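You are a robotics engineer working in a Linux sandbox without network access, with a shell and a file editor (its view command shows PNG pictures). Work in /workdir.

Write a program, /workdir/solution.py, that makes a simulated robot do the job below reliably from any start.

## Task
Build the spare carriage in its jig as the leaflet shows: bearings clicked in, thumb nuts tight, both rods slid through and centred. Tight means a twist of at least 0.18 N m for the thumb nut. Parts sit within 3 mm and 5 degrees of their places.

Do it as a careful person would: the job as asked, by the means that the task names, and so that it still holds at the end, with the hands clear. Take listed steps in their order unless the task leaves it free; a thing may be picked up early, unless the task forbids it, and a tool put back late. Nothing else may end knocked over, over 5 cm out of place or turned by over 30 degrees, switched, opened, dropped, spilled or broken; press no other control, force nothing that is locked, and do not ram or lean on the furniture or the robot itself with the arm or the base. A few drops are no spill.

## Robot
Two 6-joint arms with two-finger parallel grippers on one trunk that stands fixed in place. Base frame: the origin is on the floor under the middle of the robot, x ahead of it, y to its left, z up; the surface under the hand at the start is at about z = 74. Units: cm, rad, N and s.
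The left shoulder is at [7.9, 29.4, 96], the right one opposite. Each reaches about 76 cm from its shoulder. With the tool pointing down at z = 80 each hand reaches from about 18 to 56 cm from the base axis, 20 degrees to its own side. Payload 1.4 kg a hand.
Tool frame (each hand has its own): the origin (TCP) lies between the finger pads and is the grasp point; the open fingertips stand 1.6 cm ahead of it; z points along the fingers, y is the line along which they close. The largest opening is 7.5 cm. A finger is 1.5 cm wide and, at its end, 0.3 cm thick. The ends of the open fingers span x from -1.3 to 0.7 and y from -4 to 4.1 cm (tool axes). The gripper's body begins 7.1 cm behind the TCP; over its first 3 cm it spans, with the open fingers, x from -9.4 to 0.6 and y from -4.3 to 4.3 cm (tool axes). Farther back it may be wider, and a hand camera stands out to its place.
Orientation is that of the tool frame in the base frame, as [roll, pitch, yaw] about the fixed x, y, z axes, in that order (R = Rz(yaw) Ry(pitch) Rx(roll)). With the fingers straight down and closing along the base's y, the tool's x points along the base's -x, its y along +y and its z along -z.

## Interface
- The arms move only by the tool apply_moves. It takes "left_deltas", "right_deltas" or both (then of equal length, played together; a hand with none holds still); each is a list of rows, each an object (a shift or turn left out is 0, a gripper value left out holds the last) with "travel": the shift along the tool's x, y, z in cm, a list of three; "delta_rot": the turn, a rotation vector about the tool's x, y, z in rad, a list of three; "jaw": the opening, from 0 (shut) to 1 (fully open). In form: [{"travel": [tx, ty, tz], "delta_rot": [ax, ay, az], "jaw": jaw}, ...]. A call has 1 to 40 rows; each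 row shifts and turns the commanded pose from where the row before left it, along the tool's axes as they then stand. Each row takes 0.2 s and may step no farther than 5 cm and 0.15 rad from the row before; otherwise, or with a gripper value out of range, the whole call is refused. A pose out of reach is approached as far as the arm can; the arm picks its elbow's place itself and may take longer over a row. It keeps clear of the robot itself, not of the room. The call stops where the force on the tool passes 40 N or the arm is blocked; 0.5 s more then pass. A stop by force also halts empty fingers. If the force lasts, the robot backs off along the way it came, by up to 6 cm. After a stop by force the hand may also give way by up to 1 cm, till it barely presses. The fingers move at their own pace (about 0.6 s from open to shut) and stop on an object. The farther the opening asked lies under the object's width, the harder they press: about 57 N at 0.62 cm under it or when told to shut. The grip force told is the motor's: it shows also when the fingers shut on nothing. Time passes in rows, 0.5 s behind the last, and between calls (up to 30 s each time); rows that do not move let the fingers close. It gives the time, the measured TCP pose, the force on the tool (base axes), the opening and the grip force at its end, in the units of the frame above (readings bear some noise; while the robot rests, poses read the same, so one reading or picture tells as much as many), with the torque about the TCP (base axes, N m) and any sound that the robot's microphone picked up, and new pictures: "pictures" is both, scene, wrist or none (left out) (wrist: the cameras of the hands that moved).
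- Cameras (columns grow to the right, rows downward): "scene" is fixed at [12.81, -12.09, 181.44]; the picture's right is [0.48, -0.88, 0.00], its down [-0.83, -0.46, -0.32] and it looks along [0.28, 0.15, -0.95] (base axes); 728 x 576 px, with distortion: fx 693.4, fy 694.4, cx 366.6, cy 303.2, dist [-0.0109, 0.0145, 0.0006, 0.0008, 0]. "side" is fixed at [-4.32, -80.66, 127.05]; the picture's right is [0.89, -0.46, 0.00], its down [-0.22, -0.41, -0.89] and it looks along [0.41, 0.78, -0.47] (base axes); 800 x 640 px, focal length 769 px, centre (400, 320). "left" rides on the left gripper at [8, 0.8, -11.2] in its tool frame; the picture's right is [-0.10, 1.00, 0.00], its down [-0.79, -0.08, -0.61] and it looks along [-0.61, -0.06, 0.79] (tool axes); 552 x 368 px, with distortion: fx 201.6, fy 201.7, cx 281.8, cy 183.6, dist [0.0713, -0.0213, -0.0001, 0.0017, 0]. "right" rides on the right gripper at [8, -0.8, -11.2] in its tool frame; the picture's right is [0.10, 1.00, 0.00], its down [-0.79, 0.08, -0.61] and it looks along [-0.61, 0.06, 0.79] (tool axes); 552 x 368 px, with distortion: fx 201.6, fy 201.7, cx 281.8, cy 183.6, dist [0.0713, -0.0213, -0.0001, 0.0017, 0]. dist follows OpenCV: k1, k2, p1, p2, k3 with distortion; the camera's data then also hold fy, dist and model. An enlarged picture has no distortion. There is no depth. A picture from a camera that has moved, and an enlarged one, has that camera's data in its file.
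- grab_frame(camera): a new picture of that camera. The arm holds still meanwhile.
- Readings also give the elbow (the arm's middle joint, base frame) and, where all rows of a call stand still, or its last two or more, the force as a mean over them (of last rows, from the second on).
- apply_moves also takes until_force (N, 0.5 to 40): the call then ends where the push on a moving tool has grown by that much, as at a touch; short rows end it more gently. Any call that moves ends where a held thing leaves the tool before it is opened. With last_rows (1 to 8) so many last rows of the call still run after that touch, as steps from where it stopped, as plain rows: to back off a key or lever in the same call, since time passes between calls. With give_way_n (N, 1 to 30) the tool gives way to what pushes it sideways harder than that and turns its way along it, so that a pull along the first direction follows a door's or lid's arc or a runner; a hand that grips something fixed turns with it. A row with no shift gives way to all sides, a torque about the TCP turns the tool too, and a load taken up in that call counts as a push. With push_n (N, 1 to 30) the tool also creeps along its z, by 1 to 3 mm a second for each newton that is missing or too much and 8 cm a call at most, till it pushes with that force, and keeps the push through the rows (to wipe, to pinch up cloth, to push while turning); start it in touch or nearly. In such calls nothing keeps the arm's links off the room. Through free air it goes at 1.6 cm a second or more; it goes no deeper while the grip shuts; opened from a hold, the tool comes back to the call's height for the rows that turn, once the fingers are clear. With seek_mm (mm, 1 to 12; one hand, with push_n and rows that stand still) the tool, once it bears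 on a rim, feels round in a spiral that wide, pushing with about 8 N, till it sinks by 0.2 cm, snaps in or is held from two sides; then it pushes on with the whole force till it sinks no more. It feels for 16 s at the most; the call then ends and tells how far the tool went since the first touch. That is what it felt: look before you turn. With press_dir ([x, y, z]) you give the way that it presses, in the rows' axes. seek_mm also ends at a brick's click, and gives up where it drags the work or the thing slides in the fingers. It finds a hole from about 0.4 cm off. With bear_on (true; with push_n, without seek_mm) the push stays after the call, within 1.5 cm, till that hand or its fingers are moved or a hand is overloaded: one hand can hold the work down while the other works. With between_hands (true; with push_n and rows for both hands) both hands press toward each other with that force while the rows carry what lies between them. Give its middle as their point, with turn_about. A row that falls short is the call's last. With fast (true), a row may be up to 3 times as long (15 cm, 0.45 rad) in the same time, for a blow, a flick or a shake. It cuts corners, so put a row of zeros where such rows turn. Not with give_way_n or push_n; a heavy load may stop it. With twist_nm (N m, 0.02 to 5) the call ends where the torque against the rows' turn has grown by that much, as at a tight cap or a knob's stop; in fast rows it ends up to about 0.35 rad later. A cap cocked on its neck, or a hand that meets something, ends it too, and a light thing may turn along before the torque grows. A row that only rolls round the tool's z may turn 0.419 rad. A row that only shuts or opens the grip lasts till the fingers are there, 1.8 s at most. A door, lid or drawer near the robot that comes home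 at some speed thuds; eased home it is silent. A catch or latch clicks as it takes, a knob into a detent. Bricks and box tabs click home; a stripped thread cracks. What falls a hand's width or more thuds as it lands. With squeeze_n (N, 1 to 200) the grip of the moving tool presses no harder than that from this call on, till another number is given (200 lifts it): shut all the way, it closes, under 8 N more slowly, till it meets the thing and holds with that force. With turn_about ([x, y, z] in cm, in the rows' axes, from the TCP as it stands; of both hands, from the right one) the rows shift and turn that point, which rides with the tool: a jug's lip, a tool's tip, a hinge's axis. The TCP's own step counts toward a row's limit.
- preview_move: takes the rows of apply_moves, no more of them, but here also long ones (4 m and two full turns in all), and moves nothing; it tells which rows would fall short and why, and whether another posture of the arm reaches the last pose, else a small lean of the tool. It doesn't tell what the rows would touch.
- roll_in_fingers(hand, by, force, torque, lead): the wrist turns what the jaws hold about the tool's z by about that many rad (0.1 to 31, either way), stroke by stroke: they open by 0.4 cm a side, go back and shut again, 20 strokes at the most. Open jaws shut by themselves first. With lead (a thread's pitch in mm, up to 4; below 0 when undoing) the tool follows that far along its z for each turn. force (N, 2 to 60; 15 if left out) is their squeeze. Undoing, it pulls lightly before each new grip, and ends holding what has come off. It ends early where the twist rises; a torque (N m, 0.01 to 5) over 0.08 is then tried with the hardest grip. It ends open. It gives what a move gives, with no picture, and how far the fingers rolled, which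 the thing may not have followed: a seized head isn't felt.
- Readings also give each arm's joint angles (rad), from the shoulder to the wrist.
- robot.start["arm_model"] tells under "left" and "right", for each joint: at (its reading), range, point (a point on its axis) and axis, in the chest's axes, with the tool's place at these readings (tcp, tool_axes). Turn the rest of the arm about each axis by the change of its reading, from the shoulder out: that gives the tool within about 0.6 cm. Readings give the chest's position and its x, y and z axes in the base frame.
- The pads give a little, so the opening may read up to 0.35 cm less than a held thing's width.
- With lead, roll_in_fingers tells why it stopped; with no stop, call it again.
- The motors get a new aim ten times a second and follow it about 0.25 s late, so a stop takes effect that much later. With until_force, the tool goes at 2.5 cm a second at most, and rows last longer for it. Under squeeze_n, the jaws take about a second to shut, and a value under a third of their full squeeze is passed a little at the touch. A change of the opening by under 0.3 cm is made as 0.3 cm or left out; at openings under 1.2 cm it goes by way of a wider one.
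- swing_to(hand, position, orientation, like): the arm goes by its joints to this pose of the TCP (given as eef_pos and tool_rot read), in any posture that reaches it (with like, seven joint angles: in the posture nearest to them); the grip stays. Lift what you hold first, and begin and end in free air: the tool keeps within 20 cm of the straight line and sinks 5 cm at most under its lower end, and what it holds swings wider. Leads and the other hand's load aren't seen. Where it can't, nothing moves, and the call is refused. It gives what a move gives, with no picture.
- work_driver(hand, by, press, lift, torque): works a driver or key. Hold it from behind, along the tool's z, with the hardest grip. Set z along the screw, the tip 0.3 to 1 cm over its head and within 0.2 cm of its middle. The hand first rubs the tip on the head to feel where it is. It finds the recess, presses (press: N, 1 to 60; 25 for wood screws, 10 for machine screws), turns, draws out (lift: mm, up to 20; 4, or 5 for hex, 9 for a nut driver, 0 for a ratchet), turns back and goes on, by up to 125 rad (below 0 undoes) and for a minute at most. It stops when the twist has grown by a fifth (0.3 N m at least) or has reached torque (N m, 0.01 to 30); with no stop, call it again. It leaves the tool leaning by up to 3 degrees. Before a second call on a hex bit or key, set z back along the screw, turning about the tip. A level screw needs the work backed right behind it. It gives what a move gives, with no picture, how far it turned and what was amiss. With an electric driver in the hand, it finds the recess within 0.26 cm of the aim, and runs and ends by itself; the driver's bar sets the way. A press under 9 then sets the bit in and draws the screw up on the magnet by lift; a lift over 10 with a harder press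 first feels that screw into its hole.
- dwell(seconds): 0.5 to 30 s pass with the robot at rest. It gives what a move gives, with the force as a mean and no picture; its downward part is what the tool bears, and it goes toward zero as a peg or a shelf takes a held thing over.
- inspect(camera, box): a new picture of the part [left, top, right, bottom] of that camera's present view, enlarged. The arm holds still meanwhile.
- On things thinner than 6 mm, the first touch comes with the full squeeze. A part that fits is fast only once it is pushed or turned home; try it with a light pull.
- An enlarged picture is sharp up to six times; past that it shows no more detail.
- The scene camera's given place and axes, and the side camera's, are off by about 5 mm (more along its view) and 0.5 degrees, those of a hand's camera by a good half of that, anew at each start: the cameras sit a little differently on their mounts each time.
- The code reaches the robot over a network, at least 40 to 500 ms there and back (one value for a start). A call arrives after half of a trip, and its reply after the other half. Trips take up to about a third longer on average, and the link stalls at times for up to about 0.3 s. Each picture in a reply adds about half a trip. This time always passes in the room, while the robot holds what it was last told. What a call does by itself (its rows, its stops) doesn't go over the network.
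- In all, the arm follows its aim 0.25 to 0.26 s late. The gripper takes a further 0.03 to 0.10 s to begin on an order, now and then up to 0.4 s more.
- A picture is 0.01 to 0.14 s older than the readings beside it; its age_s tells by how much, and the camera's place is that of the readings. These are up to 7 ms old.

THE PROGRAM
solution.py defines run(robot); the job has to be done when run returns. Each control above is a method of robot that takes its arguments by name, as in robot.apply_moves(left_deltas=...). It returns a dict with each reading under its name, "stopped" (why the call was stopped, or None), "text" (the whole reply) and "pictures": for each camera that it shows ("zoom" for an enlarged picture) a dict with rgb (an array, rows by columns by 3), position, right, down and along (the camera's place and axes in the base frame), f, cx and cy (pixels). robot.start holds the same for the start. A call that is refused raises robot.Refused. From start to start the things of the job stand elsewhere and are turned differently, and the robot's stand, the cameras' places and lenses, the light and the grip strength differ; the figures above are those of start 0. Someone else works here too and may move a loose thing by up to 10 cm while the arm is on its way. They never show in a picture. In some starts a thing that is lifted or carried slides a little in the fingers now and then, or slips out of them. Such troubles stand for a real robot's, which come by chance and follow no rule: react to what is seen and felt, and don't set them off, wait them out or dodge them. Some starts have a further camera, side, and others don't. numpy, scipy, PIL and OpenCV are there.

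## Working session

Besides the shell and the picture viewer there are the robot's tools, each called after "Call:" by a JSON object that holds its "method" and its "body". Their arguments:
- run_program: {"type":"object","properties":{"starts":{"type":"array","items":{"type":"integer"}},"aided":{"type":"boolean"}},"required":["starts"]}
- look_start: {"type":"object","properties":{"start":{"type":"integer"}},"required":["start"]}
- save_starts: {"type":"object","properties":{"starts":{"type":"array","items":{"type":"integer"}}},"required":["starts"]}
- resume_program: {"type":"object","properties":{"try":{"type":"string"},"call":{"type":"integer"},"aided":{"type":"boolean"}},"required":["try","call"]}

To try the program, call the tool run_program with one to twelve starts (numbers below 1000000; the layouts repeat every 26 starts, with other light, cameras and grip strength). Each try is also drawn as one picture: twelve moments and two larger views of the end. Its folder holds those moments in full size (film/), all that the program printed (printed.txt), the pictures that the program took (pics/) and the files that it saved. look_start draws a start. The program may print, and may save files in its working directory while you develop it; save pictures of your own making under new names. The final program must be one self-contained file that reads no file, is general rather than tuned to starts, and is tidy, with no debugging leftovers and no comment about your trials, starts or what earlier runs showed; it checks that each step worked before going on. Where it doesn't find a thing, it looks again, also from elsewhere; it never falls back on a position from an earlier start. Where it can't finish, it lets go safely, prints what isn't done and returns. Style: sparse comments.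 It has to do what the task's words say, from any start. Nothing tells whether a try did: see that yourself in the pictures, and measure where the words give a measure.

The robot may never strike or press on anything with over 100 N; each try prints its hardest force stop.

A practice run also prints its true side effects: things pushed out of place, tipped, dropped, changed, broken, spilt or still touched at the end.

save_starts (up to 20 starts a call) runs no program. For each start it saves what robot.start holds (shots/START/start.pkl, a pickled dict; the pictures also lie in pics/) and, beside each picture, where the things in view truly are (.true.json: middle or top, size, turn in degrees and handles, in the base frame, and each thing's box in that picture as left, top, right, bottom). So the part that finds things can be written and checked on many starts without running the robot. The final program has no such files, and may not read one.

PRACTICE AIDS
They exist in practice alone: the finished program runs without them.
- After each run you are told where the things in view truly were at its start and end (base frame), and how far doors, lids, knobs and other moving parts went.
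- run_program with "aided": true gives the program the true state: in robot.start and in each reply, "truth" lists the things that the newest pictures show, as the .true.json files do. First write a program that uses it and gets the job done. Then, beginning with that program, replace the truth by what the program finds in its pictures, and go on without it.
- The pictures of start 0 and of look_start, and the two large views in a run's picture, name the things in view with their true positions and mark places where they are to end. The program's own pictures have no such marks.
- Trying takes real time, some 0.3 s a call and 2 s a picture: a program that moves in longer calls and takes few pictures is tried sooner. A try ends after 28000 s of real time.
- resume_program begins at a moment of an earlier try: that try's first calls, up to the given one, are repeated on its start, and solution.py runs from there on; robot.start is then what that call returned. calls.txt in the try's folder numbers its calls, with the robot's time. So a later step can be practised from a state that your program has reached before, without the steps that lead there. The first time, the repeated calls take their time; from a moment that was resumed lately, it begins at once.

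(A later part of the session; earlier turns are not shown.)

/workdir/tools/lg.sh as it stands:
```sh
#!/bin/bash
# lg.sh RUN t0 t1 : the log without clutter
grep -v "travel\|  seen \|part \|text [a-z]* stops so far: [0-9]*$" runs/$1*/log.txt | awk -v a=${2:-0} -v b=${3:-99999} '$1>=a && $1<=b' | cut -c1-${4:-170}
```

```bash
cd /workdir && cat src/i_job.py
```

```text
# ---------------------------------------------------------------- building

# The leaflet's steps, in the carriage's axes.
STEPS = ([(BEARING, Pose(ALONG, clip)) for clip in CLIPS]
         + [(IDLER, Pose(p=[x, y, 1.0])) for x, y, _ in PINS]
         + [(SPACER, Pose(p=[x, y, 1.0])) for x, y, _ in STUDS]
         + [(COVER, Pose(p=[0, 0, 2.25]))]
         + [(NUT, Pose(p=[x, y, 3.15])) for x, y, _ in STUDS]
         + [(ROD, Pose(ALONG, [x, 0, 1.05])) for x in (4.2, -4.2)])
TIGHT = 0.38         # N m as read: the twist asked for, the wrist's friction and a margin
FIRM = 0.22          # N m as read: more than a running nut takes
FEED = vec(-12.6, -11.4, -10.2, -9.2, -8.3, -7.6)      # offsets of a rod on its way to the second bearing
ROD_IN = 6.6         # a rod so far from its seat is surely past the second bearing's mouth
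PRESS_POINT = vec(0.3, 0, 2.27)      # the middle of a bearing under the shut fingertips


def offset(arm, line):
    """How far along a line the held rod's middle is."""
    return ((arm.pose() @ arm.hold).p - line.p) @ line.R[:, 2]


class Job(Fetcher):
    def aligned(self, arm, seat, play=0.04):
        """The tool's pose with the held thing at its seat, turned no more than that needs."""
        if arm.held.kind is not COVER:
            spin = twist(seat, arm.pose() @ arm.hold)[3:] @ seat.R[:, 2]
            seat = seat.turned(np.clip(spin, -play, play) * seat.R[:, 2])
        return seat @ arm.hold.inv()

    def register(self, arm, guide):
        """Measures the held thing and the carriage from where the hand stands; guide: the points that matter."""
        kind, held = arm.held.kind, (arm.pose() @ arm.hold)(arm.held.kind.points * 1.15)
        close = arm.look_at(guide if kind is ROD else np.vstack([held, guide]), kind.zoom)
        self.measure_held(arm, close)
        self.anchor(arm, close)

    def line_up(self, arm, seat):
        """Brings the held thing just above its guide; gives the tool's pose with the thing seated."""
        entry = ENTRY[arm.held.kind]
        for _ in range(3):
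            self.register(arm, footprint(seat.p + (entry - 1) * UP, 1.2, 0.6))
            tool = self.aligned(arm, seat)
            miss = arm.miss(tool.moved(entry * UP), arm.hold.p)
            note('line up', miss)  #DBG
            if norm(miss[:2]) < 0.35:
                break
            if miss[2] > -0.3:
                self.rise(arm, miss[2] + 1.2, 0.5)
            arm.move(tool.moved((entry + 1.2) * UP), 0.5)
        arm.move(tool.moved((entry + 0.5) * UP), 0.5)
        return tool

    def hover(self, arm, seat):
        entry = ENTRY[arm.held.kind]
        self.travel(arm, seat.moved((3.5 + max(entry, 1.6)) * UP) @ arm.hold.inv())
        self.sight(arm)
        self.measure_held(arm)
        arm.move(self.aligned(arm, seat).moved((entry + 1.6) * UP), 1.0)

    def lay_in(self, arm, seat):
        """Lowers a bearing onto its clip; where it stands on the clip's end, tries anew."""
        self.hover(arm, seat)
        for more in (True, True, False):
            tool = self.line_up(arm, seat)
            arm.settle(tool.moved(0.9 * UP), arm.hold.p, 0.08)
            arm.move(tool.moved(0.45 * UP), 0.3, free=False)
            arm.settle(tool.moved(0.45 * UP), arm.hold.p, 0.12, 2)
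            arm.move(tool, 0.3, free=False)
            miss = arm.miss(tool, arm.hold.p)
            note('on clip', miss)  #DBG
            if miss[2] > (-0.3 if more else -0.7) and norm(miss[:2]) < (0.25 if more else 0.6):
                return True
            arm.move(tool.moved(1.4 * UP), 0.5, free=False)
        self.rise(arm, 3, 1.0)
        if self.seen_at(arm, BEARING, seat, (0, 0.2)):
            self.things.append(Thing(BEARING, seat, 2))
        return False

    def feel_in(self, arm, mouth, point, way, along, span, depth):
        """Rubs a point of the held thing to and fro over its guide's mouth; tells whether it sinks in."""
        stops, lead = [-arm.miss(mouth, point)], 0.15
        sign = math.copysign(1, stops[0] @ along)
        for aside in (0, 0, 0.1, -0.1, 0.2, -0.2, None):
            here, sinks, sign = stops[-1], np.array(stops) @ way, -sign
            note('  feel', aside, float(sinks[-1]), float(here @ along), float(here @ cross(way, along)), 'lead', float(lead), arm.reply[arm.side + '_ft_force'])  #DBG
            if sinks[-1] > min(depth, sinks.min() + 0.8 * depth):
                return norm(cross(here, way)) < (0.47 if arm.held.kind is NUT else 0.55)
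            if aside is None:
                return arm.held.kind is NUT and sinks[-1] > 0.1 and np.ptp(np.array(stops[-3:]) @ along) < 0.2
            goal = sign * (span + lead) * along + aside * cross(way, along) + sinks[-1] * way
            path = np.linspace(here, goal, 2 + int(norm(goal - here) / 0.12))[1:]
            arm.glide([arm.solve(mouth.moved(shift))[0] for shift in path], 3.0 * way, push=True)
            stops.append(-arm.miss(mouth, point))
            lead = np.clip(lead + 0.8 * (span - sign * stops[-1] @ along), 0, 0.6)

    def slip_on(self, arm, seat):
        """Lowers a bored thing over its pin or studs."""
        self.hover(arm, seat)
        kind, entry = arm.held.kind, ENTRY[arm.held.kind]
        out = unit((seat.p - arm.kin.base) * (1, 1, 0))
        for yaw in (0, 0.015, -0.015):
            tool = self.line_up(arm, seat).turned(yaw * UP, seat.p)
            foot, mouth = arm.hold.p - arm.pose().R[2] * kind.half, tool.moved(entry * UP)
            arm.settle(mouth.moved(0.3 * UP), foot, 0.05)
            note('lined', arm.miss(mouth.moved(0.3 * UP), foot))  #DBG
            arm.move(mouth.moved(-0.8 * UP), 0.25, free=False)
            if self.feel_in(arm, mouth, foot, -UP, out, 0.28, 0.33):
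                if kind is NUT:
                    self.turn(arm, seat.p, -0.9)
                    arm.press(-1.2 * UP, 2)
                else:
                    arm.move(Pose(arm.pose().R, vec(*arm.pose().p[:2], tool.p[2] + 0.1)), 0.5, free=False)
                    note('down', arm.miss(tool, foot))  #DBG
                return True
            arm.press(0 * UP, 2)
            arm.move(arm.pose().moved(1.2 * UP), 0.5, free=False)
        self.rise(arm, 3, 1.0)
        return False

    def thread(self, arm, seat):
        """Slides the held rod through the first bearing and into the second."""
        axis, tip = seat.R[:, 2], lambda: arm.hold(10 * UP)
        at = lambda depth: self.aligned(arm, seat).moved((depth - ENTRY[ROD]) * axis)
        self.travel(arm, seat.moved(-(ENTRY[ROD] + 3) * axis + 5 * UP) @ arm.hold.inv())
        self.sight(arm)
        self.measure_held(arm)
        arm.move(arm.reachable(at(-3)), 1.0)
        for up in (0, 0, 0.2, -0.2, 0.4):
            for _ in range(3):
                arm.move(at(-1.4), 0.6)
                self.register(arm, footprint(seat.p - 5.3 * axis, 1.6))
                note('line up', arm.miss(at(-1.4), tip()), twist(arm.pose(), at(-1.4))[3:] * 57)  #DBG
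                if norm(arm.miss(at(-1.4), tip())) < 0.5:
                    break
            mouth = at(0).moved(up * UP)
            arm.move(mouth.moved(-0.6 * axis), 0.4)
            arm.settle(mouth.moved(-0.5 * axis), tip(), 0.05)
            note('lined', up, arm.miss(mouth.moved(-0.5 * axis), tip()))  #DBG
            arm.move(mouth.moved(1.2 * axis), 0.3, free=False)
            if self.feel_in(arm, mouth, tip(), axis, UP, 0.3, 0.75) and self.feed(arm, seat):
                return True
            arm.press(0 * UP, 2)
            arm.move(arm.pose().moved((arm.miss(mouth, tip()) @ axis - 1.2) * axis), 0.5, free=False)
        arm.move(arm.reachable(at(-3)), 0.6)
        self.rise(arm, 4, 1.0)
        return False

    def pivot(self, arm, line):
        """Corrects the hand's place, and takes it that the held rod points through the first bearing."""
        self.anchor(arm)
        rod = arm.pose() @ arm.hold
        grip = rod(rod.inv()(arm.pose()(TIP)) * UP)
        arm.hold = arm.pose().inv() @ rod.turned(swing(rod.R[:, 2], unit(line(-3.6 * UP) - grip)), grip)

    def shove(self, arm, line, goal, lift, force=0, learn=False):
        """Moves the held rod along a line to this offset, with this much more force; tells whether it got near."""
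        axis, start, tool = line.R[:, 2], offset(arm, line), self.aligned(arm, line, 0.08).moved(lift * UP)
        at = lambda share, spin: tool.moved((start + share * (goal - start)) * axis).turned(share * spin * axis, line.p)

        def bother(spin):
            """A joint that has to turn back makes the hand dip; a little spin about the rod can spare it that."""
            q, spare = arm.solve(at(1, spin))
            return ((q - arm.links()) * arm.way < -GRAIN) @ vec(1, 2, 2, 0.4, 0.4, 0.1) + 30 * abs(spin) + 5 * (spare < 0.15)

        spin = min(np.arange(-3, 4) * 0.007, key=bother)
        goals = [arm.solve(at(share ** 2 * (3 - 2 * share), spin))[0] for share in np.arange(1, 7) / 6]
        drag, arm.calls, arm.load = arm.drag.copy(), 0, np.zeros(6)
        with contextlib.suppress(Setback):
            arm.glide(goals, force * axis if force else None, learn)
        short = abs(goal - offset(arm, line))
        note('fed', float(offset(arm, line)), 'to', float(goal), 'spin %.3f' % spin, 'force %.1f' % force, -arm.miss(self.aligned(arm, line, 1).moved(offset(arm, line) * axis), TIP), np.round(arm.aim - arm.q, 3).tolist(), arm.reply[arm.side + '_ft_force'], arm.reply[arm.side + '_moment'], arm.heard)  #DBG
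        if short > 0.5:
            arm.drag = drag
        return short < 0.5

    def nudge(self, arm, line, goal, lift):
        """Works a sticking rod on to this offset by force; aiming far ahead would cant and jam it."""
        force = 1
        while force < 6 and offset(arm, line) < goal:
            before = offset(arm, line)
            self.shove(arm, line, before + 0.3, lift, force)
            force = force + 1 if offset(arm, line) < before + 0.2 else 1
        return offset(arm, line) >= goal

    def advance(self, arm, line, lift):
        self.pivot(arm, line)
        for goal in FEED[FEED > offset(arm, line) + 0.4]:
            if not (self.shove(arm, line, goal, lift, learn=True) or self.nudge(arm, line, goal - 0.3, lift)):
                return False
            if goal in FEED[[2, 4]]:
                self.pivot(arm, line)
        return self.nudge(arm, line, -ROD_IN, lift)

    def feed(self, arm, line):
        """Slides the held rod on into the second bearing; where it sticks, draws back and aims anew, and at last draws it out."""
        drag = arm.drag.copy()
        for lift in (0.08, -0.03, 0.15, 0.03):
            through = self.advance(arm, line, lift)
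            if through:
                self.shove(arm, line, max(-ROD_SHORT, offset(arm, line) + 0.15), 0.05)
                break
            for back in (0.4, 0.8):
                self.shove(arm, line, max(offset(arm, line) - back, FEED[0] - 1), 0.12)
        for goal in [] if through else FEED[FEED < offset(arm, line)][::-1]:
            self.shove(arm, line, goal - 0.6, 0.1, learn=True)
        arm.drag = drag
        arm.press(0 * UP, 2)
        return through

    def bring(self, kind, place):
        """Fetches a thing, puts it on its guide and lets go; gives it, or None if it didn't go on."""
        arm, seat = self.fetch(kind, place)
        if not arm:
            return self.lodged(kind, place)
        checkpoint(self, 'held', arm=arm.side, seat=seat)  #DBG
        if not {BEARING: self.lay_in, ROD: self.thread}.get(kind, self.slip_on)(arm, seat):
            self.set_down(arm, place)
            return None
        return self.let_go(arm)

    def lose(self, thing):
        """Forgets a thing that isn't where it was put, and looks for it close by."""
        self.things.remove(thing)
        self.look_around(self.busy, thing.pose.p, 8)

    def check(self, thing, place):
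        """Looks whether a thing has slid down to its seat."""
        for enough in (0.6, 0.5, 0.42):
            self.sight(self.busy)
            seen = self.seen_at(self.busy, thing.kind, place, (0, 0.5, 1.0), enough)
            if seen and seen.p[2] < place.p[2] + 0.4:
                return True
            self.rise(self.busy, 1.5)
        if seen:
            thing.pose = seen
        else:
            self.lose(thing)
        return False

    def pressings(self, bearing, place):
        """Unlike ways to set the shut fingertips on a bearing, the best first."""
        room, choices, ways = self.room(bearing), [], []
        for arm, yaw, tilt in itertools.product(self.arms, (0, -15, 15, -30, 30), TILTS[TILTS > 0]):
            R = self.jig.R @ tool_axes(yaw * RAD, tilt)
            tool = Pose(R, place.p - R @ PRESS_POINT)
            ease = room.ease(arm, tool, (0.0,), lift=2.5)
            if ease is not None:
                far = norm(place.p - arm.kin.base)
                choices.append((ease - 0.5 * tilt - 0.01 * abs(yaw) - 0.5 * (arm is not self.busy) - 0.2 * max(0, far - 54), arm, tool))
        for _, arm, tool in sorted(choices, key=lambda c: -c[0]):
            if all(arm is not other or tool.gap(pose)[1] > 0.4 for other, pose in ways):
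                ways.append((arm, tool))
        return ways

    def press_home(self, arm, tool):
        """Presses ever harder till a snap is heard; tells whether the fingertips met anything."""
        note('click', arm.side, math.degrees(math.acos(-tool.R[2, 2])), float(norm(tool(PRESS_POINT) - arm.kin.base)))  #DBG
        self.travel(arm, tool.moved(3.5 * UP), 0.0)
        self.sight(arm)
        arm.move(tool.moved(0.8 * UP))
        arm.settle(tool.moved(0.7 * UP), PRESS_POINT, 0.1, 3)
        arm.move(tool.moved(0.1 * UP), 0.3, free=False)
        met = True
        with contextlib.suppress(Setback):
            for force in (6, 14, 16, 18, 20, 22, 24, 26):
                arm.press(arm.easiest(force), 3)
                note('press', force, arm.heard, arm.miss(tool, PRESS_POINT), arm.reply[arm.side + '_ft_force'], arm.aim - arm.q)  #DBG
                met = arm.miss(tool, PRESS_POINT)[2] < 1.0
                if self.heard("snap") or not met:
                    break
        arm.press(0 * UP, 3)
        self.rise(arm, 4)
        return met

    def click(self, bearing, place):
        """Presses home a bearing that lies level on its clip."""
        for arm, tool in (3 * self.pressings(bearing, place))[:3]:
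            seen = self.seen_at(self.busy, BEARING, place, (0, 0.4))
            bearing.pose = seen or place
            if self.heard("snap") or seen and (abs(seen.R[2, 2]) > 0.075 or norm((seen.p - place.p)[:2]) > 0.4):
                break
            met = self.press_home(arm, tool)
            if self.heard("snap"):
                break
            if not met:
                self.lose(bearing)
                break
        return self.heard("snap")

    def reseat(self, rod):
        """Presses a rod's bearings home again, if one was heard to leave its clip."""
        if not self.heard("pop"):
            return
        self.listen()
        bearings = [t for t in self.things if t.kind is BEARING and t.mounted and norm(rod.pose.inv()(t.pose.p)[:2]) < 1.5]
        bearings.sort(key=lambda t: norm(t.pose.p - rod.pose.p))
        for way, bearing in itertools.product((0, 1), bearings):
            for arm, tool in self.pressings(bearing, bearing.pose)[way:way + 1]:
                self.press_home(arm, tool)
                if self.heard("snap"):
                    return
        print("A bearing was heard to pop; it has been pressed down again, but did not click.")

    def turning(self, room, arm, centres):
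        """The tilt and the range of headings that give the longest clockwise stroke on a nut."""
        out = centres[0] - arm.kin.base
        headings, choices = math.atan2(out[1], out[0]) + np.arange(100, -101, -10) * RAD, []
        for tilt in np.arange(0, 46, 5) * RAD:
            free = [all(room.ease(arm, nut_grip(c, heading, tilt), (3.6,), 0.25, 2, 1.3) is not None for c in centres)
                    for heading in headings]
            runs, n = ndimage.label(free)
            for k in range(n):
                span = headings[runs == k + 1]
                choices.append((span[0] - span[-1] - 1.5 * tilt, arm, tilt, span[0], span[-1]))
        return best(choices)

    def turn(self, arm, centre, angle):
        """Turns the gripped nut about its stud, bearing down on it all the while; tells whether it then resists."""
        start, resists = arm.pose(), True
        with contextlib.suppress(Setback):
            arm.glide(arm.arc(start, angle, centre), -5.0 * UP, push=True)
            resists = arm.reply[arm.side + "_moment"][2] > FIRM
        note('turn', float(angle), resists, 'did', twist(start, arm.pose())[3:], 'at', arm.pose()(start.inv()(centre)) - centre, arm.reply[arm.side + '_moment'], float(arm.width))  #DBG
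        return resists

    def tighten(self, arm, centre):
        """Turns the gripped nut on in small steps; tells whether it then bears the full twist."""
        start, twists = arm.pose(), []
        for step in range(1, 15):
            with contextlib.suppress(Setback):
                arm.glide([arm.solve(start.turned(-0.04 * step * UP, centre))[0]], -3.0 * UP, push=True)
            twists.append(arm.reply[arm.side + "_moment"][2])
            if np.sum(np.array(twists) > TIGHT) == 3 or step > 4 and max(twists) < FIRM + 0.04:
                break
        note('tighten', np.array(twists))  #DBG
        return np.sum(np.array(twists) > TIGHT) >= 2

    def close_on(self, arm, tool):
        for _ in range(3):
            if arm.pose().gap(tool)[0] > 0.6:
                arm.move(tool, 0.5)
            arm.settle(tool, TIP, 0.15, 2)
            if norm(arm.miss(tool, TIP)) < 0.3:
                break
            arm.resume()
        arm.shut(45)
        note('regrip', arm.miss(tool, TIP), float(arm.width))  #DBG

    def screw_down(self, nut, place):
        """Runs a nut down its stud, stroke by stroke, and tightens it."""
        room = self.room(nut, *self.loose(CARRIAGE))
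        plans = [self.turning(room, a, [place.p, place.p + 0.6 * UP]) for a in self.arms]
        if not any(plans):
            raise Stuck("the nut can't be turned")
        _, arm, tilt, first, last = best([(p[0] + 0.4 * (p[1] is self.busy), *p[1:]) for p in plans if p])
        note('strokes', arm.side, math.degrees(tilt), math.degrees(first), math.degrees(last))  #DBG
        height, near, misses = min(nut.pose.p[2] - place.p[2], 0.7), False, 0
        self.travel(arm, nut_grip(place.p, first, tilt).moved(4 * UP), 3.8)
        self.sight(arm)
        arm.move(nut_grip(place.p, first, tilt).moved(2 * UP))
        for _ in range(math.ceil(75 / (first - last))):
            seen = self.seen_at(arm, NUT, place, (height, height + 0.3, height - 0.3))
            height = np.clip(seen.p[2] - place.p[2] if seen else height - 0.02 * (first - last), 0, 1.2)
            nut.pose = place.moved(height * UP)
            self.close_on(arm, nut_grip(nut.pose.p, first, tilt))
            misses = misses + 1 if arm.width < 2 else 0
            tight = not misses and near and self.tighten(arm, nut.pose.p)
            heading = lambda: (first + last) / 2 + twist(nut_grip(nut.pose.p, (first + last) / 2, tilt), arm.pose())[5]
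            if not misses and not tight:
                near = self.turn(arm, nut.pose.p, last - heading()) or height < 0.15
            arm.press(-1.2 * UP, 2)
            arm.open(3.8)
            if tight or misses > (1 if seen else 0):
                self.rise(arm, 4, 1.0)
                if not tight and not seen:
                    self.lose(nut)
                return tight
            now = heading()
            arm.glide(arm.arc(nut_grip(nut.pose.p, now, tilt), first - now, nut.pose.p))
        raise Stuck("a nut does not get tight")

    def shift_rod(self, rod, place):
        """Takes a rod in the bearings by one end and slides it to the middle."""
        room, choices, stroke = self.room(rod), [], place.p - rod.pose.p
        for arm, grip in itertools.product(self.arms, rod_grips(rod, (5, 20, 35), (18.4,))):
            eases = []
            for share in np.linspace(0, 1, 2 + int(norm(stroke) / 1.5)):
                eases.append(room.ease(arm, grip.tool.moved(share * stroke), (2.2, 0.8), lift=2.5))
                if eases[-1] is None:
                    break
            else:
                choices.append((min(eases) - 0.3 * grip.cost + 0.5 * (arm is self.busy), arm, grip.tool))
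        if not choices:
            raise Stuck("a rod's end can't be reached")
        _, arm, tool = best(choices)
        note('shift', arm.side, tool.R[:, 2], stroke)  #DBG
        self.travel(arm, tool.moved(3.5 * UP), 2.2)
        self.sight(arm)
        arm.move(tool.moved(1.8 * UP))
        arm.settle(tool.moved(1.7 * UP), TIP, 0.12, 3)
        arm.move(tool, 0.5, free=False)
        self.sight(arm)
        arm.settle(tool, TIP, 0.12, 3)
        note('at grip', arm.miss(tool, TIP))  #DBG
        arm.shut(30)
        note('shut', float(arm.width))  #DBG
        if arm.width > 0.4:
            line = Pose(about(place.R[:, 2] * np.sign(place.R[:, 2] @ (rod.pose.p - tool.p))), place.p)
            arm.held, arm.gripped, arm.hold = rod, arm.width, arm.pose().inv() @ Pose(line.R, rod.pose.p)
            lag = 0.1
            for _ in range(16):
                rest = -offset(arm, line)
                if abs(rest) < 0.07:
                    break
                step = math.copysign(min(abs(rest) + lag, 1.3), rest)
                self.shove(arm, line, step - rest, -0.05)
                made = (offset(arm, line) + rest) * np.sign(step)
                lag = np.clip(abs(step) - made, 0, 1) if made < abs(rest) else 0.7 * lag
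            arm.press(0 * UP, 2)
            self.let_go(arm, 1.0)
        self.rise(arm, 4, 1.0)

    def rod_ends(self, arm, pose, span):
        """How far those ends of a rod in the bearings that are seen clearly lie from this pose."""
        shifts = []
        for end in (-1, 1):
            pic = arm.look_at(footprint(pose(10 * end * UP), span + 0.6))
            others = [pic.hand, (STAND + self.assembly(), pic.pose.inv() @ self.jig)]
            shift, clearness = rod_end([pic], pic.pose.inv() @ pose, others, end, span)
            note('  end', end, span, float(shift), float(clearness))  #DBG
            shifts += [shift] * bool(clearness > 32 / span ** 2 and abs(shift) < span - 0.1)
        return shifts

    def rod_offset(self, place, guess):
        """How far along its axis a rod in the bearings is seen from centred, or None."""
        arm, looks = self.busy, 0
        for tilt, height in ((15, 6.5), (25, 9), (35, 7), (20, 7.5), (10, 10), (45, 9), (5, 8), (30, 11)):
            view = arm.reachable(Pose(self.jig.R @ tool_axes(0, tilt * RAD), place.p + height * UP))
            if arm.solve(view)[1] > 0.05:
                self.travel(arm, view, 0.0)
                self.sight(arm)
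                looks += 1
                shifts = self.rod_ends(arm, place @ Pose(p=guess * UP), 2.0)
                if len(shifts) == 2 and np.ptp(shifts) < 0.5 or len(shifts) == 1 and looks > 2:
                    return guess + np.mean(shifts)
                if not shifts:
                    guess += np.mean(self.rod_ends(arm, place @ Pose(p=guess * UP), 8.0) or [-guess])
        return None

    def centre(self, rod, place):
        """Slides a rod through its bearings till both ends stand out alike."""
        believed = lambda: (rod.pose.p - place.p) @ place.R[:, 2]
        off = believed()
        for _ in range(5):
            rod.pose = place @ Pose(p=off * UP)
            self.reseat(rod)
            self.shift_rod(rod, place)
            self.reseat(rod)
            off = self.rod_offset(place, believed())
            note('offset', off)  #DBG
            if off is None:
                self.things.remove(rod)
                return False
            if abs(off) < 0.16:
                break
        if abs(off) > 0.3:
            raise Stuck("a rod could not be centred")
        return True

    def mount(self, kind, place):
        finish, thing = {BEARING: self.click, NUT: self.screw_down, ROD: self.centre}.get(kind, self.check), None
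        stopped = False
        self.listen()
        for _ in range(10):
            try:
                if stopped:
                    stopped = False
                    self.recover()
                thing = thing or self.bring(kind, place)
                if thing:
                    self.rise(self.busy, 4, 1.0)
                    checkpoint(self, 'let go', thing=thing)  #DBG
                    if finish(thing, place):
                        thing.pose, thing.mounted = place, True
                        return
                    note('NOT DONE', kind.name)  #DBG
                thing = None
            except Setback as setback:
                note('SETBACK', str(setback))  #DBG
                stopped = True
        raise Stuck("the " + kind.name + " could not be put in")

    def build(self):
        self.survey()
        for kind, pose in STEPS:
            self.mount(kind, self.jig @ pose)
        self.park(self.busy)

    def give_up(self):
        """Sets down what a hand holds, and takes the hands away."""
        if self.busy:
            self.recover()
            if self.busy.held:
                self.set_down(self.busy, self.jig)
            self.park(self.busy)


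def run(robot):
    job = Job(robot)
    try:
        job.build()
    except (Stuck, Setback, robot.Refused) as trouble:
        lacking = ", ".join(f"{job.lacking(kind)} x {kind.name}" for kind in COUNTS if job.lacking(kind))
        print(f"Stopped: {trouble}. Not in place: {lacking or 'nothing'}.")
        with contextlib.suppress(Stuck, Setback, robot.Refused):
            job.give_up()
```

```bash
cd /workdir && bash tools/lg.sh 027_start7291 70 640 200 | grep -v "sight\|register" | head -130
```

```text
    74 c49 fixtures [('jig', 0.0, array([58.89, -3.88])), ('parts board', 0.91, array([61.75, 21.5 ])), ('cover rest', 0.86, array([42.75, 15.5 ])), ('rod rest', 0.75, array([ 43.  , -26.75])), ('leaf
    74 c49 CHECKPOINT bearing call 49
    74 c49 plan bearing [71.15 10.82 74.75] [ 0.63  0.77 -0.  ] left margin 1.00 merit 1.99 z [ 0.59 -0.49 -0.64] y [0.63 0.77 0.  ]
    89 c51 refit parts board [0.92] 284 own 0.92 284 [-0.34 -0.01 -0.04  0.29  0.1   0.91]
    89 c51 plan bearing [71.27 10.35 74.75] [ 0.78  0.62 -0.  ] left margin 1.00 merit 1.65 z [ 0.57 -0.51 -0.64] y [0.66 0.75 0.  ]
    92 c54 measure bearing 0.85 240 [ 0.01  0.08 -0.35] [ 0.73  0.69 -0.  ]
    99 c59 at grip [ 0.11 -0.05  0.08]
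   100 c60 shut 2.34 of 2.40
   102 c62 held bearing 0.88 136 1 [ 0.04  0.03 -0.1  -1.76  1.5  -0.45] w 2.34
   102 c62 CHECKPOINT held call 62
   105 c65 held bearing 0.89 132 1 [ 0.   -0.   -0.   -0.35  1.47 -0.31] w 2.34
   108 c68 held bearing 0.90 121 1 [ 0.    0.   -0.01 -0.24  2.1  -0.15] w 2.34
   108 c69 line up [-0.02 -0.14 -1.81]
   117 c76 on clip [ 0.01 -0.02 -0.23]
   120 c78 CHECKPOINT let go call 78
   120 c79 seen at bearing [0.44 0.7 ] 104 [ 0.01 -0.1   0.25 -0.15 -0.52 -0.82]
   120 c79 click left 44.00 67.48
   129 c86 press 6  [ 0.15 -0.15  0.37] [2.9, -3.3, 8.7] [-0.    0.07  0.04  0.07 -0.02 -0.  ]
   131 c87 press 14  [ 0.28 -0.21  0.78] [-2.2, -0.7, 16.6] [-0.02  0.12  0.07  0.11 -0.04 -0.  ]
   132 c88 press 16  [ 0.28 -0.25  0.9 ] [-5.3, -1.0, 18.7] [-0.03  0.14  0.07  0.11 -0.04 -0.  ]
   133 c89 press 18  [ 0.3  -0.27  1.  ] [-10.0, 1.2, 20.8] [-0.03  0.15  0.08  0.11 -0.04  0.  ]
   137 c92 glimpse 0.80 787 [0.12 0.15 0.1 ]
   137 c92 NOT DONE bearing
   137 c92 plan bearing [56.58 16.53 75.55] [-0.52  0.86 -0.  ] right margin 1.00 merit 1.64 z [ 0.68  0.41 -0.62] y [-0.52  0.86  0.  ]
   154 c97 refit parts board [0.38 0.75 0.77 0.77 0.75 0.77] 249 own 0.76 249 [ 0.64  0.11 -0.29  0.02 -0.31 -0.9 ]
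   154 c97 plan bearing [56.31 16.27 75.55] [-0.54  0.84 -0.  ] right margin 1.00 merit 1.84 z [ 0.66  0.42 -0.62] y [-0.54  0.84  0.  ]
   158 c100 measure bearing 0.90 166 [-0.02 -0.05 -0.11] [-0.51  0.86  0.  ]
   161 c102 at grip [-0.07  0.08 -0.1 ]
   162 c103 shut 2.32 of 2.40
   164 c105 held bearing 0.93 149 5 [-0.19  0.01 -0.06  0.96 -0.41 -0.2 ] w 2.32
   164 c105 CHECKPOINT held call 105
   167 c108 held bearing 0.88 147 1 [  0.01  -0.     0.01   0.26 -15.35  -0.06] w 2.32
   169 c110 held bearing 0.91 131 1 [ -0.01  -0.     0.02   0.36 -14.85  -0.24] w 2.32
   169 c111 line up [ 0.07  0.   -1.45]
   181 c120 on clip [-1.08 -0.33 -0.67]
   183 c122 held bearing 0.86 133 1 [ 0.02 -0.01 -0.05  0.1  -2.56 -0.36] w 2.32
   183 c123 line up [-0.47 -0.04 -0.77]
   185 c125 held bearing 0.73 146 1 [ 0.    0.   -0.   -0.16 -2.99 -0.09] w 2.32
   185 c126 line up [-0.13  0.06 -0.88]
   196 c135 on clip [-0.86 -0.3  -0.9 ]
   198 c137 held bearing 0.81 128 16 [-0.13  0.04  0.2  -0.03 -0.49 -0.19] w 2.32
   198 c138 line up [-0.23 -0.15 -0.85]
   210 c147 on clip [-0.48 -0.14 -0.89]
   213 c150 seen at bearing [0.67 0.68] 149 [ 0.05 -0.21  0.04  0.42 -0.    1.23]
   213 c150 stage [44.75 -5.54 76.31] [ 0.01  1.   -0.03]
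   220 c153 SURPRISE [0 1 2 3 4 5] [-0.003, -0.003, -0.023, -0.064, 0.012, 0.0] [0.58 0.66 1.85 0.27 1.76 0.54]
   230 c159 plan bearing [63.25 -0.47 77.35] [ 0.04  1.   -0.  ] right margin 1.00 merit 1.74 z [ 0.73 -0.03 -0.68] y [0.04 1.   0.  ]
   235 c161 glimpse 0.83 730 [-0.24  0.03 -0.14]
   235 c162 measure bearing 0.83 166 [ 0.28  0.06 -0.28] [0.03 1.   0.  ]
   235 c162 plan bearing [63.53 -0.41 77.35] [ 0.03  1.   -0.  ] right margin 1.00 merit 1.66 z [ 0.73 -0.02 -0.68] y [0.03 1.   0.  ]
   239 c165 measure bearing 0.69 195 [-0.25  0.01  0.19] [ 0.04  1.   -0.  ]
   244 c169 at grip [0.06 0.06 0.16]
   246 c170 shut 2.97 of 2.40
   251 c173 CHECKPOINT let go call 173
   251 c174 seen at bearing [0.41 0.64] 162 [ 0.15 -0.02  0.2   0.73  0.76  0.11]
   251 c174 click right 40.00 67.06
   261 c182 press 6  [-0.26 -0.19  0.06] [6.3, 5.2, 11.4] [-0.    0.06  0.05  0.07 -0.01 -0.  ]
   262 c183 press 14  [-0.15 -0.15  0.44] [-3.0, -0.2, 15.5] [-0.01  0.12  0.06  0.11 -0.03 -0.  ]
   264 c184 press 16  [-0.14 -0.16  0.55] [-3.2, 0.6, 17.7] [-0.02  0.14  0.07  0.11 -0.03 -0.  ]
   265 c185    text right heard: snap
   265 c185 press 18 snap [-0.19 -0.16  0.65] [-6.8, -0.5, 20.4] [-0.02  0.15  0.08  0.11 -0.03 -0.  ]
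   269 c187 CHECKPOINT bearing call 187
   269 c187 plan bearing [ 45.99 -12.78  74.75] [0.82 0.58 0.  ] right margin 1.00 merit 2.24 z [ 0.37 -0.53 -0.77] y [0.82 0.58 0.  ]
   275 c190 plan bearing [ 45.75 -12.76  74.75] [0.82 0.57 0.  ] right margin 1.00 merit 2.23 z [ 0.37 -0.53 -0.77] y [0.82 0.57 0.  ]
   279 c193 measure bearing 0.75 198 [ 0.    0.14 -0.11] [0.8 0.6 0. ]
   285 c198 at grip [-0.04 -0.04 -0.18]
   288 c200 shut 2.32 of 2.40
   290 c202 held bearing 0.89 141 1 [-0.08  0.02 -0.13 -0.01 -0.58  0.87] w 2.32
   290 c202 CHECKPOINT held call 202
   295 c205 held bearing 0.92 145 1 [-0.    0.    0.01  0.12 -8.25 -0.08] w 2.32
   297 c207 held bearing 0.78 153 1 [ 0.01 -0.01 -0.05 -0.77 -2.7   1.1 ] w 2.32
   297 c208 line up [ 0.21  0.25 -1.84]
   307 c216 on clip [ 0.01 -0.01 -0.1 ]
   311 c218 CHECKPOINT let go call 218
   311 c219 seen at bearing [0.65 0.63] 133 [-0.08  0.01 -0.16 -0.68 -0.14  0.54]
   311 c219 click right 35.00 63.94
   318 c225 press 6  [0.34 0.12 0.36] [-1.7, -0.9, 7.8] [-0.    0.06  0.04  0.05 -0.01 -0.  ]
   320 c226 press 14  [0.57 0.15 0.86] [2.1, 1.9, 17.9] [-0.01  0.11  0.07  0.1  -0.02 -0.  ]
   321 c227 press 16  [0.66 0.14 1.02] [-6.2, -1.0, 20.0] [-0.01  0.13  0.07  0.11 -0.02 -0.  ]
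   324 c230 glimpse 0.76 785 [-0.05  0.12  0.05]
   324 c230 NOT DONE bearing
   324 c230 plan bearing [43.51 -6.16 74.75] [-0.  1. -0.] right margin 1.00 merit 2.33 z [ 0.64  0.   -0.77] y [-0.  1.  0.]
   330 c232 plan bearing [43.76 -6.09 74.75] [-0.04  1.   -0.  ] right margin 1.00 merit 2.31 z [ 0.64  0.03 -0.77] y [-0.04  1.    0.  ]
   334 c235 measure bearing 0.86 202 [-0.16 -0.06 -0.02] [-0.01  1.    0.  ]
   337 c237 at grip [-0.06  0.01  0.04]
   338 c238 shut 2.34 of 2.40
   341 c240 held bearing 0.78 152 1 [ 0.13  0.01 -0.2   0.17  2.79  0.7 ] w 2.34
   341 c240 CHECKPOINT held call 240
   346 c243 held bearing 0.87 143 1 [-0.    0.   -0.03  0.01 -0.84 -0.46] w 2.34
   348 c245 held bearing 0.90 126 1 [-0.02  0.    0.04  0.08  0.14  0.11] w 2.34
   348 c246 line up [-0.29  0.02 -1.99]
   360 c255 on clip [-0.71 -0.2  -1.06]
   362 c257 held bearing 0.81 145 16 [ 0.02 -0.   -0.03  0.1  -3.06 -0.06] w 2.34
   362 c258 line up [-0.18  0.   -0.89]
   374 c267 on clip [-0.83 -0.25 -0.86]
   375 c269 held bearing 0.85 158 1 [-0.02  0.    0.03  0.39 -1.86 -0.08] w 2.34
   375 c270 line up [-0.13  0.02 -0.9 ]
   387 c279 on clip [-0.44 -0.04 -1.08]
   390 c282 seen at bearing [0.73 0.76] 105 [ 0.15 -0.04 -0.04 -0.51  0.03 -1.91]
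   390 c282 stage [45.49 -5.51 75.89] [ 0.    1.   -0.01]
   404 c290 plan bearing [62.93 -7.66 77.35] [ 0.04  1.   -0.  ] right margin 1.00 merit 1.92 z [ 0.64 -0.03 -0.77] y [0.04 1.   0.  ]
   409 c292 glimpse 0.60 805 [-0.29 -0.03  0.05]
   409 c293 measure bearing 0.80 118 [ 0.19  0.05 -0.18] [ 0.07  1.   -0.01]
   409 c293 plan bearing [63.12 -7.61 77.35] [0.07 1.   0.  ] right margin 1.00 merit 1.85 z [ 0.64 -0.04 -0.77] y [0.07 1.   0.  ]
   413 c296 measure bearing 0.73 84 [ 0.62  0.07 -0.7 ] [0.05 1.   0.02]
   418 c299 at grip [ 0.09  0.03 -0.02]
   419 c300 shut 3.02 of 2.40
   422 c302 plan bearing [44.91 -5.43 74.75] [ 0.  1. -0.] right margin None merit 5.04 z [ 0.  0. -1.] y [0. 1. 0.]
   428 c304 plan bearing [44.43 -5.46 74.75] [-0.04  1.    0.  ] right margin None merit 5.01 z [ 0.  0. -1.] y [-0.04  1.    0.  ]
   432 c307 measure bearing 0.77 176 [ 0.14  0.02 -0.18] [-0.01  1.    0.01]
   436 c310 at grip [-0.02 -0.01 -0.08]
   438 c311 shut 2.37 of 2.40
   440 c313 held bearing 0.80 117 1 [ 0.1   0.04  0.05  0.32 -3.1   0.71] w 2.37
   440 c313 stage [45.07 -5.54 76.06] [ 0.01  1.   -0.01]
   451 c321 plan bearing [44.83 -5.62 74.75] [ 0.01  1.   -0.  ] right margin None merit 5.04 z [ 0.  0. -1.] y [0.01 1.   0.  ]
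   454 c323 plan bearing [45.27 -5.65 74.84] [0.   1.   0.08] right margin None merit 5.07 z [ 0.  0. -1.] y [0. 1. 0.]
   458 c326 measure bearing 0.76 221 [-0.4   0.1  -0.18] [0.   1.   0.01]
   462 c328 at grip [-0.06 -0.06 -0.16]
   464 c330 shut 2.37 of 2.40
   466 c332 held bearing 0.86 119 1 [ 0.03  0.04 -0.03  0.32 -5.1   0.64] w 2.37
   466 c332 stage [44.83 -5.54 76.14] [ 0.01  1.   -0.  ]
   476 c338 plan bearing [44.86 -5.61 74.75] [ 0.02  1.   -0.  ] right margin None merit 5.04 z [ 0.  0. -1.] y [0.02 1.   0.  ]
   480 c341 plan bearing [45.93 -5.75 74.75] [ 0.02  1.   -0.  ] right margin None merit 5.04 z [ 0.  0. -1.] y [0.02 1.   0.  ]
   485 c344 measure bearing 0.79 191 [-0.04  0.07  0.21] [0.   1.   0.01]
   490 c348 at grip [ 0.06  0.01 -0.02]
   491 c349 shut 2.37 of 2.40
   493 c351 held bearing 0.73 155 1 [-0.02  0.02  0.13  1.    1.29  0.89] w 2.37
   493 c351 stage [44.8  -5.52 76.09] [ 0.02  1.   -0.02]
   504 c358 plan bearing [44.97 -5.53 74.75] [ 0.02  1.   -0.  ] right margin None merit 5.04 z [ 0.  0. -1.] y [0.02 1.   0.  ]
   508 c360 plan bearing [44.69 -5.61 74.75] [-0.03  1.   -0.  ] right margin None merit 5.01 z [ 0.  0. -1.] y [-0.03  1.    0.  ]
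```

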